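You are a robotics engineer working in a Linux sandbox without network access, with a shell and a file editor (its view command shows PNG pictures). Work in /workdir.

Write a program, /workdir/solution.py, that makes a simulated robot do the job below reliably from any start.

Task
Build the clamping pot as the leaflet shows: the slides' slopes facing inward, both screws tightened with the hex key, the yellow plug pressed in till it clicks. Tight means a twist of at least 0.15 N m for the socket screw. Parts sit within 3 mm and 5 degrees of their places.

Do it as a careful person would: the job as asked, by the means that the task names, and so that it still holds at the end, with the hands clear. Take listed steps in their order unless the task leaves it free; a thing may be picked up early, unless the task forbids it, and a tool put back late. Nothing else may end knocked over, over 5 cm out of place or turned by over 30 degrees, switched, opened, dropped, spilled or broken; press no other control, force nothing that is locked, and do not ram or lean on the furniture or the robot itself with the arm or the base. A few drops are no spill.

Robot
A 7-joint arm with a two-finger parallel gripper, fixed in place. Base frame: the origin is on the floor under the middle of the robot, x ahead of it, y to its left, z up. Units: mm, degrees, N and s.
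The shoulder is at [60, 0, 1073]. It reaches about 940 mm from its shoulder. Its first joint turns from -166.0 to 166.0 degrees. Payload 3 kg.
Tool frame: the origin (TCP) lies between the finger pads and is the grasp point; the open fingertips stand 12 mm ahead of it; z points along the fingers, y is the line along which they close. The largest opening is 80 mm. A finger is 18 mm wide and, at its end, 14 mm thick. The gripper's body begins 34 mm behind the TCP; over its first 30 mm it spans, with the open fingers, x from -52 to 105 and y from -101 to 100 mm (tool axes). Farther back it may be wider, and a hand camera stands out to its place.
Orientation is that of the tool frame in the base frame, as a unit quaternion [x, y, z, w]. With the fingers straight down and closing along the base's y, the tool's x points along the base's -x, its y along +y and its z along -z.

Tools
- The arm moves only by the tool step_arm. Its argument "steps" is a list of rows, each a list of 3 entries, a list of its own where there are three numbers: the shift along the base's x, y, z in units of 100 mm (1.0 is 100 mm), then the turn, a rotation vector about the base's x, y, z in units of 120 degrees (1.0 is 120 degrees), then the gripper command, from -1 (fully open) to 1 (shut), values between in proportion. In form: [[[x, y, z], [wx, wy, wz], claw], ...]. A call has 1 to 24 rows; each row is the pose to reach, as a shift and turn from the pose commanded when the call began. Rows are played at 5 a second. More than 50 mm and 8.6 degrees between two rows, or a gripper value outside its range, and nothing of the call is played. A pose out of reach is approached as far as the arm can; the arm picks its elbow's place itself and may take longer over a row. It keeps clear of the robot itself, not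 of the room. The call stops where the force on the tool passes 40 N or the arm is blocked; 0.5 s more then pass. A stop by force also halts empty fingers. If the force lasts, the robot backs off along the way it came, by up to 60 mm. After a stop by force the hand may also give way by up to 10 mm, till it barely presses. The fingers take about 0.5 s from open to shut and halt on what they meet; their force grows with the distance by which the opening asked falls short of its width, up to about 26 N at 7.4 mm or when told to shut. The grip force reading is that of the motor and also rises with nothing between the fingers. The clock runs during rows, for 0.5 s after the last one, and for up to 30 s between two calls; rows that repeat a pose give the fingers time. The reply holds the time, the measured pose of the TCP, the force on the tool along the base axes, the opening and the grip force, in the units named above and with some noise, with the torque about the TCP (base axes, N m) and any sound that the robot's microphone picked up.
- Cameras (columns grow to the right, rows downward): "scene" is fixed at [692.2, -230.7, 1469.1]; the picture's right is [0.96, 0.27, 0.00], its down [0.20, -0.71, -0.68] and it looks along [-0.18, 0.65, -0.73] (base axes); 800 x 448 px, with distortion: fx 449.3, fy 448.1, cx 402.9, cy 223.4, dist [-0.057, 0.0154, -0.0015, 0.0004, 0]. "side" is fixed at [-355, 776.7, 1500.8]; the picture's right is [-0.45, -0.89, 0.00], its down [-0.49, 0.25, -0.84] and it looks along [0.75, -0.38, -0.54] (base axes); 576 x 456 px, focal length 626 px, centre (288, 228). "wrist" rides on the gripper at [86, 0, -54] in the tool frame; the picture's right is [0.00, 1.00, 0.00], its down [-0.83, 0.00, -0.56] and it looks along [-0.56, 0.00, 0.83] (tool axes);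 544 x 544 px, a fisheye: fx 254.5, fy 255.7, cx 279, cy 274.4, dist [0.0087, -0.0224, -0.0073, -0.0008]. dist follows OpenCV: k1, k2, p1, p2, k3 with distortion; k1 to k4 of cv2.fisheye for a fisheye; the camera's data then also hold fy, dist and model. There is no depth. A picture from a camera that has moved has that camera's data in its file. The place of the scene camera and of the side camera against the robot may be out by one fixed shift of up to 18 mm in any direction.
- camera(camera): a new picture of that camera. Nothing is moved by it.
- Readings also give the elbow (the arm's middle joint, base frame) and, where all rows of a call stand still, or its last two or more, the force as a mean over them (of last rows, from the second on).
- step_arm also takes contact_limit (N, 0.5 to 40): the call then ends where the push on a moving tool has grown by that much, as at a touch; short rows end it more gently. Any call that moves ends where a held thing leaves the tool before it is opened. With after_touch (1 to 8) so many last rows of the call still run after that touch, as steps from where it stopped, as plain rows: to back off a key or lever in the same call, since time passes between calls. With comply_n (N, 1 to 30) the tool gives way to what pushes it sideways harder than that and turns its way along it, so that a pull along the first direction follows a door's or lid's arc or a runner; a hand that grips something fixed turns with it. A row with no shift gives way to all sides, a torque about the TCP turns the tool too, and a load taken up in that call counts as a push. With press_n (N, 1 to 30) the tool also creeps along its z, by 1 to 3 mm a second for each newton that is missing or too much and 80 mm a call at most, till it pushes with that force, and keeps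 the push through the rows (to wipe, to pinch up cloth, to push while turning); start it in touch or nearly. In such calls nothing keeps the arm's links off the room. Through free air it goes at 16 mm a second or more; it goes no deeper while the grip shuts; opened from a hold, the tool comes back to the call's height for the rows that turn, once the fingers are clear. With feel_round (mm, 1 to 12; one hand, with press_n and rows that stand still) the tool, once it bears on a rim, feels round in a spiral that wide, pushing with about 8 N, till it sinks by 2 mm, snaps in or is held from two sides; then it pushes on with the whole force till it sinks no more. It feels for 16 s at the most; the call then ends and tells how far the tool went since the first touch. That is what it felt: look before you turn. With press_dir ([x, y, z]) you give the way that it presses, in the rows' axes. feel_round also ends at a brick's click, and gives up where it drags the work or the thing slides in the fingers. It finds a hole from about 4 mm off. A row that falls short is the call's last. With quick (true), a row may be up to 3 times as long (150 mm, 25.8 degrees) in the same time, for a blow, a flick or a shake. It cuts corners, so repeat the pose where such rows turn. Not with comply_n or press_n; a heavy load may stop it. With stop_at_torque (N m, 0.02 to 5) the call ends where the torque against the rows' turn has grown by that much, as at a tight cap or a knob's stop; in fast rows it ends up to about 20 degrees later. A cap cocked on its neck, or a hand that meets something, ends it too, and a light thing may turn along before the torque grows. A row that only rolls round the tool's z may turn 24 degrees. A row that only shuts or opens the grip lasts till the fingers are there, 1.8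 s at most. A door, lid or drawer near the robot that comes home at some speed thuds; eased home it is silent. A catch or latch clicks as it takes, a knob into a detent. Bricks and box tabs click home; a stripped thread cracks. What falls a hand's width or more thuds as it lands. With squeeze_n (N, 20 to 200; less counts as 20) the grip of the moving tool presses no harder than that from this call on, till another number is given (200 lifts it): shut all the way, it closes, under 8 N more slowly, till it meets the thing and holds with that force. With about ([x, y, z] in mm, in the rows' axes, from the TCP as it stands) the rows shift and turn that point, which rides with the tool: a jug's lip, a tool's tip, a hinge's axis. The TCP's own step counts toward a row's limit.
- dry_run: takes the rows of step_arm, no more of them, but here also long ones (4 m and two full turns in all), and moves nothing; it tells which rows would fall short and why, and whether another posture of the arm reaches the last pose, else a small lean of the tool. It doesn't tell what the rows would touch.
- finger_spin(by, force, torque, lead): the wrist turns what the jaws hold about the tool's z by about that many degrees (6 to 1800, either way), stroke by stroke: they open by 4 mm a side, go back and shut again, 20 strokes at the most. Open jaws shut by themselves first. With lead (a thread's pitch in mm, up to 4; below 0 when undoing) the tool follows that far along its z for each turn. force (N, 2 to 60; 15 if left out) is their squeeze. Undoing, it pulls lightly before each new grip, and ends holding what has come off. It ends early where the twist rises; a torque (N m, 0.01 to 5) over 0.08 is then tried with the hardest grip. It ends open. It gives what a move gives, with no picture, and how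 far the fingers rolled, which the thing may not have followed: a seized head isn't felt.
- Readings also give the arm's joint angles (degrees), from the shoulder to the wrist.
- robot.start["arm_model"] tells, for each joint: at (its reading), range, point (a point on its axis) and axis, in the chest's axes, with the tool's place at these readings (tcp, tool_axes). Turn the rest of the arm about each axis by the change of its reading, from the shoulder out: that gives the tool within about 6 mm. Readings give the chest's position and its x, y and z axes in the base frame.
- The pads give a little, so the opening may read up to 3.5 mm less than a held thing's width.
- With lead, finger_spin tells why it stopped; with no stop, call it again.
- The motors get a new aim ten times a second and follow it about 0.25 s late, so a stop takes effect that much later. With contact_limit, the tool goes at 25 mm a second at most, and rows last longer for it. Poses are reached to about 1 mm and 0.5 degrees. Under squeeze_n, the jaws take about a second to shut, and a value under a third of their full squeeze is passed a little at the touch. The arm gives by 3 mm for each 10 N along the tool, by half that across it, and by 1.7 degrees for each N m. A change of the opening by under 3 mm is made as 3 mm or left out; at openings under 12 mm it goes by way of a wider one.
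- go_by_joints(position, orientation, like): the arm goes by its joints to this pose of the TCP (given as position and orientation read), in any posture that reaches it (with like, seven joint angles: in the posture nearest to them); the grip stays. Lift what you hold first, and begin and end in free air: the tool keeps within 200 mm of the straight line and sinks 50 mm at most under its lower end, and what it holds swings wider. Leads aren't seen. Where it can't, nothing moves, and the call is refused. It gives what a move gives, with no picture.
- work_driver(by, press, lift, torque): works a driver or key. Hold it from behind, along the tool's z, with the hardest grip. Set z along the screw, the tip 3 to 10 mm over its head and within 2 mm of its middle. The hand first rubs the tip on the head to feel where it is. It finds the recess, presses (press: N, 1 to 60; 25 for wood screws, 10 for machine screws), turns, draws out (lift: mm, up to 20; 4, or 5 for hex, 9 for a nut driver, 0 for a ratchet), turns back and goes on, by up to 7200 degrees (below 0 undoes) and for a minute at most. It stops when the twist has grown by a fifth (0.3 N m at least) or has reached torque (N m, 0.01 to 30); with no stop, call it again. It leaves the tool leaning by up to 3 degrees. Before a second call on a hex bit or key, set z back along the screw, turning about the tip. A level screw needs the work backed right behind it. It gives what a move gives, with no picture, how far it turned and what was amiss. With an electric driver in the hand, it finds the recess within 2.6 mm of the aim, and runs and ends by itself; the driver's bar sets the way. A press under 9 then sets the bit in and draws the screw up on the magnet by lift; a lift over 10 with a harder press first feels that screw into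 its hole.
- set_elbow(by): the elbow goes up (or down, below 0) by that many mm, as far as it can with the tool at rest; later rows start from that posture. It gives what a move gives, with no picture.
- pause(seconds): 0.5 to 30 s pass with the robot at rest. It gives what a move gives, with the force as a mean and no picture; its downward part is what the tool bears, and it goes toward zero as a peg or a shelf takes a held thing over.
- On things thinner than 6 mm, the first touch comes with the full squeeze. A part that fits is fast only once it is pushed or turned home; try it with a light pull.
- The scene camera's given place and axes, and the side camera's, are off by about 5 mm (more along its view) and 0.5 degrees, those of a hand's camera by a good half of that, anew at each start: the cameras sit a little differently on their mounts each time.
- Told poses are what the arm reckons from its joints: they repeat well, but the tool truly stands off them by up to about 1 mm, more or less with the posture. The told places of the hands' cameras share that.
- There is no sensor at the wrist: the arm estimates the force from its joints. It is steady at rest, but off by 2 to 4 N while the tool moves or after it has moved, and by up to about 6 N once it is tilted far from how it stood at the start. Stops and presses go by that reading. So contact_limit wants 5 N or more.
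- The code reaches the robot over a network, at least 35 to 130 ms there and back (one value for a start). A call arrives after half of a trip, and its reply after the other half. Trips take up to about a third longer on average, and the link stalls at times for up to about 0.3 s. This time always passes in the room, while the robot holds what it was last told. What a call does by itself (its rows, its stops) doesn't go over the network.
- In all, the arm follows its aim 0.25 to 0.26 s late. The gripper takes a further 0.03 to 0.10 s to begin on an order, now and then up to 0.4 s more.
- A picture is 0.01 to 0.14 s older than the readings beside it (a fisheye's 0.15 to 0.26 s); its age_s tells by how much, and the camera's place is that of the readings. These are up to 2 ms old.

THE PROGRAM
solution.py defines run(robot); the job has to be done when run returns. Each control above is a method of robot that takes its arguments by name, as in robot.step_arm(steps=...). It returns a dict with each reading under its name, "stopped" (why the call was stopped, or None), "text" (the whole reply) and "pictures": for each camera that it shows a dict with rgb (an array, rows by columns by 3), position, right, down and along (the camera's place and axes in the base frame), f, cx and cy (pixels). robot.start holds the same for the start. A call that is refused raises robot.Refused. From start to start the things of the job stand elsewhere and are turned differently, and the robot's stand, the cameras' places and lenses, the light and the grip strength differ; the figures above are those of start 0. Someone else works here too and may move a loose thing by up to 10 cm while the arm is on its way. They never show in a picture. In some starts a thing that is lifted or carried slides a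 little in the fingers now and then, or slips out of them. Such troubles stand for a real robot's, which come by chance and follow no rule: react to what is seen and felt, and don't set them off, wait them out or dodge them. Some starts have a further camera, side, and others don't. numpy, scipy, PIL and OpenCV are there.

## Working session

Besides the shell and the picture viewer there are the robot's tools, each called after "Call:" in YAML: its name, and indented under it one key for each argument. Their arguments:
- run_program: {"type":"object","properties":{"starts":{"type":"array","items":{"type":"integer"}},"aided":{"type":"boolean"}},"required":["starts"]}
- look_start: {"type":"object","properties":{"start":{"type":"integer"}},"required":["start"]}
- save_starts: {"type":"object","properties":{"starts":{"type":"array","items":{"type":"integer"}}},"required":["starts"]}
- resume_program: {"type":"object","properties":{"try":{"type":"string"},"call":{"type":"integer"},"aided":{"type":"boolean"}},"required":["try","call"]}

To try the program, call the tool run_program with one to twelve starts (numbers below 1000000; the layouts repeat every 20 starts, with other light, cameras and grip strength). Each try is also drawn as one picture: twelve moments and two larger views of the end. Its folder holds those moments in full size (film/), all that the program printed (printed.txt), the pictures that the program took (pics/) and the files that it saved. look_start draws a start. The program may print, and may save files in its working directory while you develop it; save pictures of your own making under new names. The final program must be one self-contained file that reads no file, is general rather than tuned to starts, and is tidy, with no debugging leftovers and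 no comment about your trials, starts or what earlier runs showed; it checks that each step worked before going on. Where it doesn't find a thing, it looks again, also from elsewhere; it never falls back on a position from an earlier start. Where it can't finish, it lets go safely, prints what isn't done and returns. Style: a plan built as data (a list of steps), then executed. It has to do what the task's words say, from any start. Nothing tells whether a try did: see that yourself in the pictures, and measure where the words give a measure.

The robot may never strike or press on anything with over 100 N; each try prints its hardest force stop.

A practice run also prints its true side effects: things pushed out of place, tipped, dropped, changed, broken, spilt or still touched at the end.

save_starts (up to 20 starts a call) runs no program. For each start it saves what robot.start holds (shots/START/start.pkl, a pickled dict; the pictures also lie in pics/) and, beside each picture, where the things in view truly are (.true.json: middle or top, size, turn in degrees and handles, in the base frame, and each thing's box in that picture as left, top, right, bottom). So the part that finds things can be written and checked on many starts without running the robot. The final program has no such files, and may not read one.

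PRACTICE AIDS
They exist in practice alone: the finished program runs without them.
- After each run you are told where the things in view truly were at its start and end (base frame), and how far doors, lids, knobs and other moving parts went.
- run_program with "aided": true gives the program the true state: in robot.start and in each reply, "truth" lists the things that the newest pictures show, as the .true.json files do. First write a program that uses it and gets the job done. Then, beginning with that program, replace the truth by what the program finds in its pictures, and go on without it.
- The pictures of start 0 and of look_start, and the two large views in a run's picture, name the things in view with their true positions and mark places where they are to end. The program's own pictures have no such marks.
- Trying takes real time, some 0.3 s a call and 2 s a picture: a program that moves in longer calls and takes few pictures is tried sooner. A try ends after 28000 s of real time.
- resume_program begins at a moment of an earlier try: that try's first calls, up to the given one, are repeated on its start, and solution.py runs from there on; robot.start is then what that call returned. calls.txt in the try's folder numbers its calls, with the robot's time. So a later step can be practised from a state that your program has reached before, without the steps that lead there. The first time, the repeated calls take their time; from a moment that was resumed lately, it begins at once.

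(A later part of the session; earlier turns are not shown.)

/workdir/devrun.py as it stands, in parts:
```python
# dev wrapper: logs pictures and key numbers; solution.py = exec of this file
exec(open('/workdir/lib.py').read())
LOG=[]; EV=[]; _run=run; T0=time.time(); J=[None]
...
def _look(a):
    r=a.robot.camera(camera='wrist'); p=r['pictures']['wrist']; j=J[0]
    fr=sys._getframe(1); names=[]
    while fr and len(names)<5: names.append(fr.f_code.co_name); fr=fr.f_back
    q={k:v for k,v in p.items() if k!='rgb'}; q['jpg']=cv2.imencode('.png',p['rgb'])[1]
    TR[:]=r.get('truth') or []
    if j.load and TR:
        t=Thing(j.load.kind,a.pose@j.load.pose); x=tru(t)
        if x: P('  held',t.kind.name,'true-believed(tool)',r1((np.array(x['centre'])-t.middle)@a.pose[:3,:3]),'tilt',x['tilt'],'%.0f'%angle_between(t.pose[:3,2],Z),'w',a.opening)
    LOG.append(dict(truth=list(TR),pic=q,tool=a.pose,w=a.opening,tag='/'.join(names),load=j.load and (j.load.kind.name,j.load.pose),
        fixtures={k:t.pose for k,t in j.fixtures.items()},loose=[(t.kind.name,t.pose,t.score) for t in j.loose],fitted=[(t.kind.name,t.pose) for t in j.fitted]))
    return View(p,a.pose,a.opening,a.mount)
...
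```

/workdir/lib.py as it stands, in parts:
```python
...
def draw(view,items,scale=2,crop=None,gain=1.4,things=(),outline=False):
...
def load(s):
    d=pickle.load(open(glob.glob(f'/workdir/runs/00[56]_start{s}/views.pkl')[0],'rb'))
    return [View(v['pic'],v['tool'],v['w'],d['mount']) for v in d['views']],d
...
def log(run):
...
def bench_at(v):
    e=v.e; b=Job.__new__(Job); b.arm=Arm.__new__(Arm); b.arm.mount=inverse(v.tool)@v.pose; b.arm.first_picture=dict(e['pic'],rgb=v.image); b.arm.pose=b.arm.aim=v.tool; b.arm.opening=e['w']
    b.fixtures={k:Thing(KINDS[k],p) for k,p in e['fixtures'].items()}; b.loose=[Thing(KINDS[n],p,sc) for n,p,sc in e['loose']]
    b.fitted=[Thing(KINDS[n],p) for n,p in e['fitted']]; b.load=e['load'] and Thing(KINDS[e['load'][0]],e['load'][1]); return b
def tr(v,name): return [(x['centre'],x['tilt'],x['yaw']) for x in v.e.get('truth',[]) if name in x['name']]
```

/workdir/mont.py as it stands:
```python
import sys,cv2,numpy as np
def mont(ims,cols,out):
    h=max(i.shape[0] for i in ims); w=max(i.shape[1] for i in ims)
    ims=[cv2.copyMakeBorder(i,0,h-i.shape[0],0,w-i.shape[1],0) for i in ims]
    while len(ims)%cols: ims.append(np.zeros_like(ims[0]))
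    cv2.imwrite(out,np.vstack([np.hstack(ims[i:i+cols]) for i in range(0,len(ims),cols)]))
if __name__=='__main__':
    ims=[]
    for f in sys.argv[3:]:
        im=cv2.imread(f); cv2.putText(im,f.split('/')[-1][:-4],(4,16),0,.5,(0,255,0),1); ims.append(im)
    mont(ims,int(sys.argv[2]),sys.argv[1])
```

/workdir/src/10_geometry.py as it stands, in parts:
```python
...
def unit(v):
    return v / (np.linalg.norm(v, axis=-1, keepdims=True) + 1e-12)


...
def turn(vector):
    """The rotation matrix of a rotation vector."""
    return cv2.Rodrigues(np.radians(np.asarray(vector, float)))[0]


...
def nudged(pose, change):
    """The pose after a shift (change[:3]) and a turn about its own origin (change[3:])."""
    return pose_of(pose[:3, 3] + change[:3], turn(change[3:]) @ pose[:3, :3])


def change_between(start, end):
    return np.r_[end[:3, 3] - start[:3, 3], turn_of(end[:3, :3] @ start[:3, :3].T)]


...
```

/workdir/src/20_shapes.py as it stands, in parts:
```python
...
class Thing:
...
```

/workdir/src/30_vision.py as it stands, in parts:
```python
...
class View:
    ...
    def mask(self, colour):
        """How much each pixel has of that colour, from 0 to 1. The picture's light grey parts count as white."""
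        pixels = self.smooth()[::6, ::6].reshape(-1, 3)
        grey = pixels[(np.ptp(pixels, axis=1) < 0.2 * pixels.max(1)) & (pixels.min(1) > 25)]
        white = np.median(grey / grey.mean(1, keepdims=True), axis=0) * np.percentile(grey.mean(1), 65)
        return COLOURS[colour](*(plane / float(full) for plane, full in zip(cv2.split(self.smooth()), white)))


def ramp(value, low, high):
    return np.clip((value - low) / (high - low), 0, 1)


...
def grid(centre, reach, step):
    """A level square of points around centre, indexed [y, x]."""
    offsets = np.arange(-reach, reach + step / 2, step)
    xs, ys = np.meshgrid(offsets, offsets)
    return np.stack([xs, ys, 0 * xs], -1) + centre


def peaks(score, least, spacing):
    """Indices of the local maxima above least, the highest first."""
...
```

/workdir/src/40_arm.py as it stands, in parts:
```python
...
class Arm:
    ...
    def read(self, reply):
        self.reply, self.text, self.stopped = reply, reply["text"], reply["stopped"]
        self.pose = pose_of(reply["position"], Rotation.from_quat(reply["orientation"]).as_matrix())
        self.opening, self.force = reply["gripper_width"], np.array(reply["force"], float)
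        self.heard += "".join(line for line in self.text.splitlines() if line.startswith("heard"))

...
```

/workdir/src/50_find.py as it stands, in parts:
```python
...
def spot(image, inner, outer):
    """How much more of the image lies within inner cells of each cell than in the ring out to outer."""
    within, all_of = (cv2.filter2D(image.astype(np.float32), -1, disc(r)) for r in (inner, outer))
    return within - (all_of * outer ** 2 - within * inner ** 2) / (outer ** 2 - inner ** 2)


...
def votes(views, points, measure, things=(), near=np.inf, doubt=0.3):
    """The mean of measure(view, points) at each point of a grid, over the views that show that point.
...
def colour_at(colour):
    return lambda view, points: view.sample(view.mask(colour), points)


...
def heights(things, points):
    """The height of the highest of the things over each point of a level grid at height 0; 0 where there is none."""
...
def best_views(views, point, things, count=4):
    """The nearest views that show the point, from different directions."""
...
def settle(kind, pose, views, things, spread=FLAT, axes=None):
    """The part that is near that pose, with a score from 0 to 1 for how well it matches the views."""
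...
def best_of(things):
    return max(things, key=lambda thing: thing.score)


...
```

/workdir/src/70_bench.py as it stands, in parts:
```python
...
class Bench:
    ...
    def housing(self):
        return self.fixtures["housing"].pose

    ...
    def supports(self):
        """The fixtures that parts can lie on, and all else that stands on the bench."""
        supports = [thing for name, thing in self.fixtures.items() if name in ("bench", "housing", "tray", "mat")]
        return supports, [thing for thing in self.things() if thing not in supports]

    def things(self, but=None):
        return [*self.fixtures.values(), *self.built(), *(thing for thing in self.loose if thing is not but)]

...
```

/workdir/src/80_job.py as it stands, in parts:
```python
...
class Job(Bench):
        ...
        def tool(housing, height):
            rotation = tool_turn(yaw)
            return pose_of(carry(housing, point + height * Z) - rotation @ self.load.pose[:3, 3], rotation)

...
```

View /tmp/a.png

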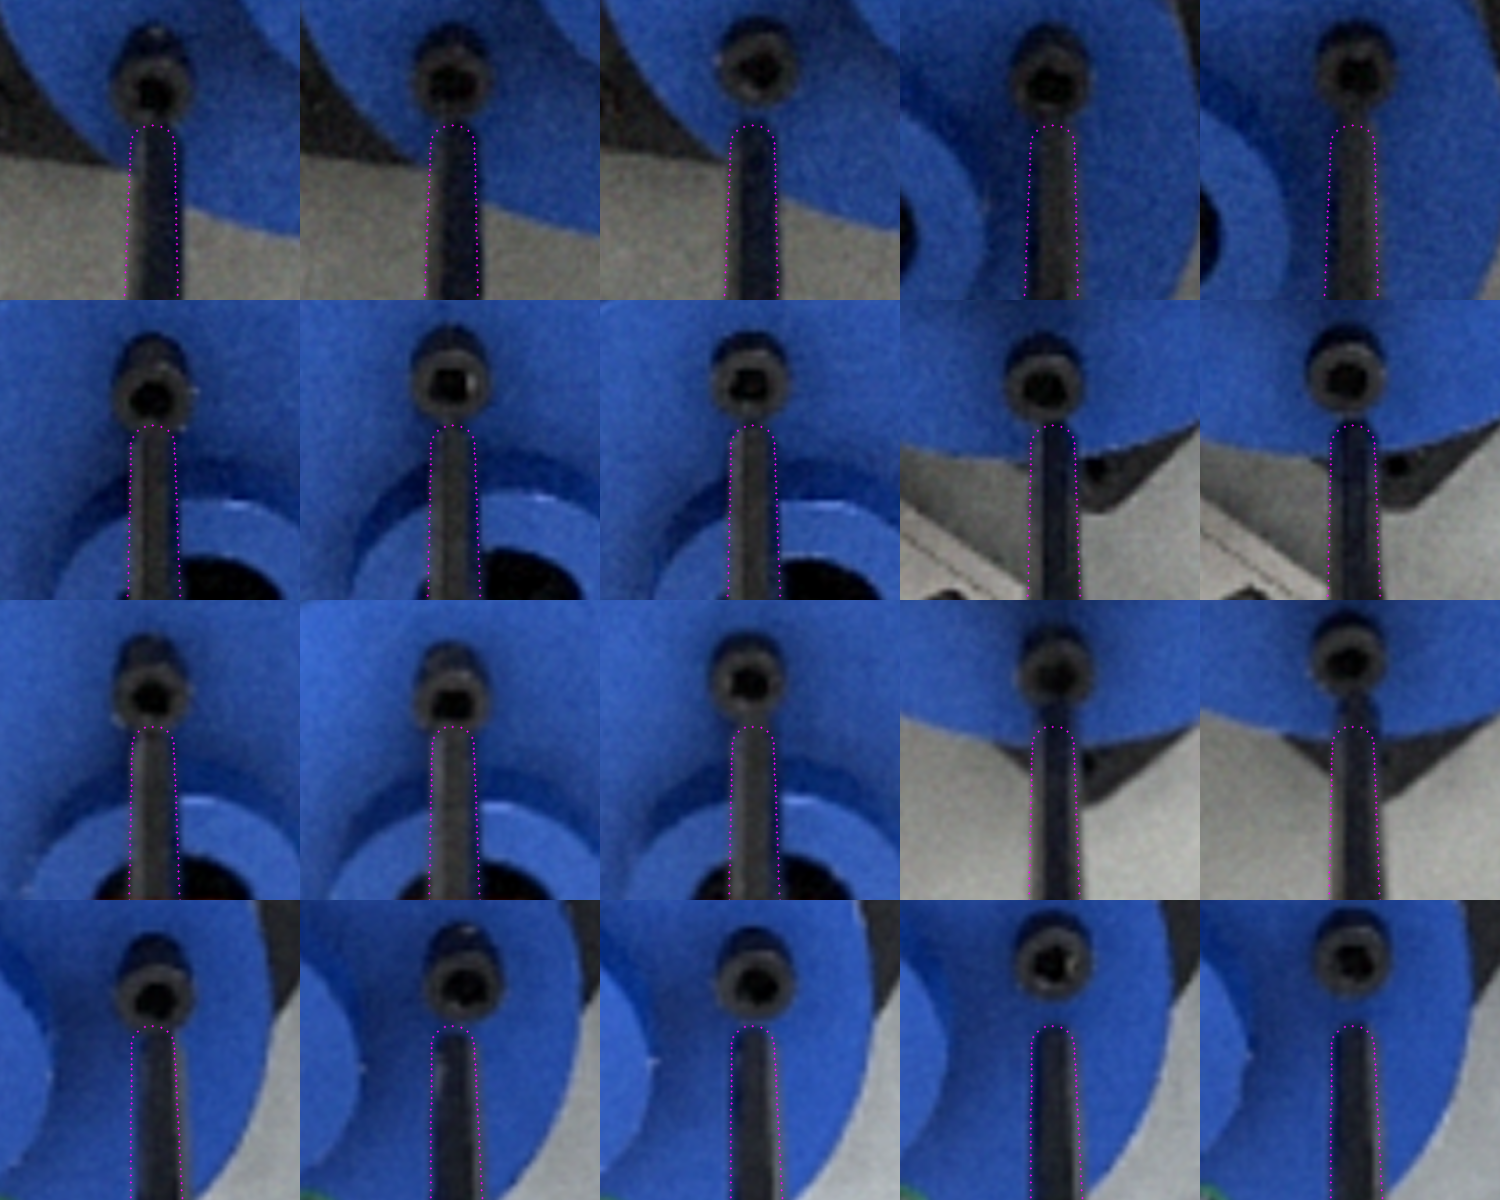

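```bash
cd /workdir && f(){ grep -v elbow runs/019_start$1/printed.txt | sed -n "/$2/,/$3/p" | sed -e 's/true-believed(tool)//' -e 's/  */ /g' -e 's/; the commanded.* | F/ F/' -e 's/: the force on the tool changed.*|//' | cut -c1-110; }; f 60 "206 #41" "let go" | grep -E "STOP|let go|pot"; f 60 "258 #50" "let go" | grep -E "STOP|let go|pot"; grep -h -E "STOP" runs/019_start6*/printed.txt | grep -v -E "turned|left the" | sed -e 's/  */ /g' -e 's/; the commanded.* | F/ F/' -e 's/: the force on the tool changed.*|//' -e 's/: it sank.*touch://' | cut -c1-120
cat > /tmp/t.py <<'E'
exec(open('/workdir/lib.py').read())
for r in ('019_start60','019_start62','019_start63','019_start64','019_start65'):
    V=log(r); out=[]
    for i,e in enumerate(V.raw):
        if e['tag'].startswith('insert'):
            v=V[i]; b=bench_at(v); k=b.load.kind; pose=v.tool@b.load.pose; t=Thing(k,pose)
            ray=unit(t.middle-v.eye); x=unit(np.cross(v.tool[:3,1],ray)); axes=np.array([x,np.cross(ray,x),ray]).T
            kept=settle(k,pose,[v],b.things(),(.3,.3,.01,.1,.1,.1),axes)
            s=best_of(settle(k,nudged(pose,np.r_[0,0,-d,v.tool[:3,1]*a]),[v],b.things(),(2,.3,.01,.1,5,.1),axes) for d,a in((0,0),(3,0),(0,10),(0,-10)))
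            tt=min(tr(v,k.name),key=lambda c:np.linalg.norm(c[0]-t.middle))[1]
            out.append('%s %.2f/%.2f %.1f %.0f(%d)'%(k.name[:3],kept.score,s.score,(s.middle-t.middle)@x,change_between(pose,s.pose)[3:]@v.tool[:3,1],tt%90 if tt%90<45 else tt%90-90))
    print(r,' | '.join(out))
E
python3 /tmp/t.py
```

```text
[206 #42] see_pot 0.85 [0.5, -0.2, 0.6, 0.1, -0.0, 0.2]
[210 #42] STOP stopped in row 10 F [-0.9, -0.8, 2.0] w 15.2 at [28.3, 0.4, 6.7]
[212 #43] see_pot 0.85 [0.4, -0.3, 0.6, 0.1, -0.0, 0.1]
[216 #43] let go at [27.3, -0.3, 1.9] F [0.7, -0.3, 1.8]
[258 #51] see_pot 0.81 [-0.1, 0.3, 0.2, -0.0, -0.0, -0.1]
[261 #51] STOP stopped in row 7 F [0.4, -1.0, 2.9] w 15.2 at [-28.1, 0.2, 6.3]
[263 #52] see_pot 0.82 [-0.4, 0.4, 0.4, -0.1, -0.0, 0.1]
[267 #52] let go at [-26.4, 0.2, 1.9] F [1.0, -1.3, 1.6]
[210 #42] STOP stopped in row 10 F [-0.9, -0.8, 2.0] w 15.2 at [28.3, 0.4, 6.7]
[261 #51] STOP stopped in row 7 F [0.4, -1.0, 2.9] w 15.2 at [-28.1, 0.2, 6.3]
[487 #88] STOP stopped in row 14 F [1.1, -0.6, 4.0] w 14.8 at [-30.8, -141.2, -34.0]
[588 #104] STOP stopped in row 15 F [2.5, -0.1, 2.3] w 14.8 at [50.5, 0.1, 6.3]
[862 #148] STOP stopped in row 22 F [1.8, -0.1, 3.0] w 38.9 at [209.8, -216.6, -26.5]
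[1621 #209] STOP | heard: snap F [-6.6, -6.3, 24.1] w 15.9 at [0.0, 1.1, 56.6]
[660 #105] STOP stopped in row 15 F [-2.3, -1.5, 0.2] w 14.7 at [48.9, -0.2, 5.3]
[666 #106] STOP stopped in row 14: the force on the tool passed its limit at 40 N (the read | F [-0.3, -1.4, -1.7] w 14.
[1651 #173] STOP stopped in row 8 F [-2.8, -0.6, 0.5] w 17.7 at [244.3, -41.1, 3.2]
[1657 #173] STOP stopped in row 4 [0.5, 1.9, -28.2] F [-2.5, -0.8, 1.3] w 17.7 at [242.6, -38.6, -24.9]
[1658 #173] STOP stopped in row 4 F [-2.8, -1.2, 1.3] w 17.7 at [242.6, -38.5, -26.1]
[1662 #173] STOP stopped in row 5: the force on the tool passed its limit at 47 N (the readi | F [2.0, -4.1, -5.1] w 18.
[1562 #175] STOP stopped in row 7: the force on the tool passed its limit at 40 N (the readi | F [-2.0, -0.7, 3.2] w 17.
[600 #101] STOP stopped in row 9 F [0.1, -0.2, 0.6] w 7.0 at [-32.5, -32.6, 28.3]
[606 #101] STOP stopped in row 4 [-0.1, -0.8, 0.0] F [-0.7, 1.6, 0.3] w 7.0 at [-32.8, -32.0, 18.3]
[652 #109] STOP stopped in row 9 F [-0.7, -0.8, 0.9] w 6.6 at [32.3, 32.4, 0.2]
[655 #109] STOP stopped in row 4 [0.0, -0.3, -10.3] F [-1.3, -1.0, 0.7] w 6.6 at [32.5, 32.3, -10.0]
[690 #116] STOP stopped in row 1: the force on the tool passed its limit at 40 N (the readi | F [-1.5, -0.1, 0.5] w 61.9
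019_start60 bus 0.43/0.49 1.1 3(0) | sli 0.84/0.85 -0.6 -1(0) | sli 0.75/0.79 -0.8 -0(0) | sli 0.77/0.80 -0.8 -0(0) | sli 0.69/0.75 -0.7 -1(1) | sli 0.74/0.75 -0.7 -1(1) | sli 0.75/0.76 -0.1 -2(1) | spr 0.51/0.68 -0.4 9(0) | spr 0.47/0.66 -0.3 5(0) | spr 0.36/0.59 -0.4 8(0) | spr 0.30/0.45 -0.9 -4(15) | spr 0.27/0.47 -0.3 7(15) | spr 0.27/0.47 -0.2 6(15) | spr 0.24/0.41 -0.9 -5(15) | spr 0.33/0.58 -0.7 8(0) | spr 0.19/0.42 0.2 16(0) | spr 0.28/0.42 -0.5 7(13) | spr 0.27/0.45 -0.5 7(13) | spr 0.25/0.49 0.6 15(14) | spr 0.19/0.44 -1.1 -3(13) | spr 0.17/0.56 -0.3 9(0) | pin 0.42/0.61 -0.0 3(0) | pin 0.71/0.82 -0.1 3(0) | cov 0.62/0.62 0.2 -0(0) | scr 0.69/0.72 0.1 3(1) | scr 0.56/0.62 -0.1 -2(1) | plu 0.64/0.71 -0.4 -0(0)
019_start62 bus 0.50/0.51 -0.6 2(0) | sli 0.78/0.79 -0.9 0(1) | sli 0.76/0.83 -0.7 -1(1) | sli 0.76/0.84 1.0 3(3) | sli 0.64/0.78 -0.1 -3(1) | spr 0.24/0.56 0.4 10(-3) | spr 0.33/0.58 -0.7 8(0) | spr 0.19/0.56 -0.8 12(0) | spr 0.24/0.48 -0.5 9(-1) | spr 0.28/0.40 -0.2 5(6) | spr 0.30/0.47 -0.7 10(6) | spr 0.28/0.42 -0.3 6(6) | spr 0.26/0.45 -0.8 10(6) | spr 0.18/0.59 -0.2 9(0) | pin 0.34/0.53 -2.0 -11(0) | pin 0.69/0.79 0.4 3(0) | cov 0.63/0.63 -0.1 0(0) | scr 0.82/0.85 0.3 -1(1) | scr 0.45/0.67 1.1 -7(4)
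019_start63 bus 0.34/0.41 1.3 2(1) | sli 0.71/0.67 -0.4 -1(2) | sli 0.58/0.60 -0.6 1(1) | sli 0.64/0.66 -0.4 -1(1) | sli 0.67/0.77 -0.6 -1(0) | spr 0.29/0.51 -0.2 8(0) | spr 0.48/0.62 -0.4 1(0) | spr 0.27/0.49 -0.6 8(0) | spr 0.33/0.47 -0.5 4(1)
019_start64 bus 0.43/0.54 1.4 2(0) | sli 0.52/0.67 -1.3 0(4) | sli 0.86/0.88 -1.1 0(1) | sli 0.83/0.90 -1.0 -2(1) | sli 0.74/0.74 -0.5 -1(1) | spr 0.37/0.63 -0.1 6(0) | spr 0.33/0.54 -0.7 6(0) | spr 0.30/0.49 -0.3 9(0) | spr 0.36/0.49 -0.1 7(0) | pin 0.43/0.48 0.9 11(1) | pin 0.76/0.83 -0.3 14(1) | cov 0.65/0.66 -0.2 -0(1) | scr 0.62/0.69 0.0 -3(2) | scr 0.61/0.69 -0.2 -3(0)
019_start65 bus 0.47/0.49 -0.4 2(1) | sli 0.63/0.63 -0.4 -1(0) | sli 0.70/0.72 -0.3 -1(1) | sli 0.59/0.49 -0.0 1(0) | sli 0.71/0.79 -0.1 -1(2) | spr 0.29/0.45 -0.3 9(0) | spr 0.11/0.63 0.4 17(-3) | spr 0.21/0.43 -0.5 9(0) | spr 0.24/0.38 -0.5 6(0) | pin 0.63/0.73 -0.1 2(1) | pin 0.63/0.66 0.7 0(0) | cov 0.63/0.63 -0.2 0(1) | scr 0.49/0.49 -0.1 0(1) | scr 0.55/0.55 0.3 1(2)
```

```bash
cd /workdir && cat > /tmp/t.py <<'E'
exec(open('/workdir/lib.py').read())
def steel(r,g,b):
    light=(r+g+b)/3
    ground=cv2.medianBlur(np.clip(100*light,0,255).astype(np.uint8),41)/100
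    return (ramp(abs(light-ground)/(ground+0.1),0.06,0.25)*ramp(np.ptp([r,g,b],axis=0)/(light+0.1),0.25,0.12)*ramp(light,0.35,0.55)).astype(np.float32)
COLOURS['steel']=steel
V=log('019_start63'); vs=V[131:153]; b=bench_at(V[153]); b.loose=[t for t in b.loose if t.kind.name!='pin']
sup,oth=b.supports()
pts=grid(np.r_[b.housing[:2,3],0],420,1.5); free=heights(oth,pts)==0; pts[...,2]=heights(sup,pts)
t=time.time(); seen=votes(vs,pts+4*Z,colour_at('steel'),sup+oth,340); print(time.time()-t)
ks=[]
for yaw in range(0,180,15):
    o=abs(grid(np.zeros(3),24,1.5)@turn(Z*yaw)); inner=(o[...,0]<14)&(o[...,1]<4); outer=(o[...,0]<23)&(o[...,1]<11)&~((o[...,0]<16)&(o[...,1]<5.5))
    ks.append(cv2.filter2D(seen,-1,(inner/inner.sum()-2*outer/outer.sum()).astype(np.float32)))
sc=np.max(ks,0)*free
for i in peaks(sc,0.08,10)[:10]: print(pts[i],round(sc[i],2), round(spot(seen,5.2,13)[i],2))
a=cv2.cvtColor((np.clip(seen*400,0,255)).astype(np.uint8)[::-1],cv2.COLOR_GRAY2BGR)
vv=best_views(vs,np.array([510,413,747.]),b.things(),1)[0]
mont([a,draw(vv,[],scale=1),cv2.cvtColor((vv.mask('steel')*255).astype(np.uint8),cv2.COLOR_GRAY2BGR)],3,'/tmp/a.png')
E
python3 /tmp/t.py; python3 -c "
exec(open('/workdir/lib.py').read())
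V=log('019_start60'); print([tr(V[i],'plug') for i in (205,206,208)])"; grep -h "   take " runs/019*/printed.txt | awk '{print $4,$5}' | sort | awk '{a[$1]=a[$1]" "$2} END{for(k in a) print k,substr(a[k],1,60)}'
```

```text
1.0094852447509766
[208.1  273.55 740.06] 0.41 0.2
[232.1  293.05 740.02] 0.37 0.2
[529.1  249.55 739.48] 0.28 0.21
[596.6  147.55 739.32] 0.28 0.15
[856.1  537.55 738.98] 0.26 0.15
[580.1  482.05 783.96] 0.26 0.36
[668.6  560.05 739.33] 0.26 0.26
[530.6  344.05 739.5 ] 0.26 0.2
[898.1  588.55 738.92] 0.25 0.18
[172.1  387.55 740.16] 0.25 0.16
[[([622.0, 444.0, 842.0], 0, -113.0)], [([622.0, 444.0, 819.0], 0, -113.0)], [([622.0, 444.0, 819.0], 0, -113.0)]]
key  0.32 0.41 0.41 0.45
bush  0.34 0.34 0.35 0.37 0.38 0.41 0.41
pin  0.16 0.51 0.55 0.61 0.62 0.68 0.73 0.74 0.76 0.78
spring  0.37 0.44 0.45 0.50 0.54 0.54 0.56 0.56 0.62 0.65 0.66 0.66
screw  0.30 0.39 0.56 0.63 0.65 0.66 0.68 0.70 0.70 0.71 0.71 0.72
plug  0.83
cover  0.62 0.71 0.74 0.75 0.75 0.75
slide  0.00 0.00 0.56 0.56 0.58 0.58 0.59 0.62 0.63 0.65 0.65 0.65
```

```bash
cd /workdir && ls && wc -l src/*.py
```

```text
__pycache__
build.sh
cache
cam.py
crops.py
dbg.py
dbg2.py
dbg3.py
det.py
dev.py
devrun.py
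dims.py
ed.py
evalclose.py
evaldet.py
evalplan.py
exp.py
fit0.py
keyv.py
kits.pkl
lib.py
m2.py
m6.pkl
mont.py
pics
pinmap.py
pins.py
runs
shots
show.py
solution.py
src
start0
state14.pkl
t1.py
truth.py
truths.json
vw.py
  238 src/10_geometry.py
  217 src/20_shapes.py
  240 src/30_vision.py
  126 src/40_arm.py
  263 src/50_find.py
   61 src/60_reach.py
  195 src/65_grasp.py
  177 src/70_bench.py
  290 src/80_job.py
   41 src/90_plan.py
 1848 total
```

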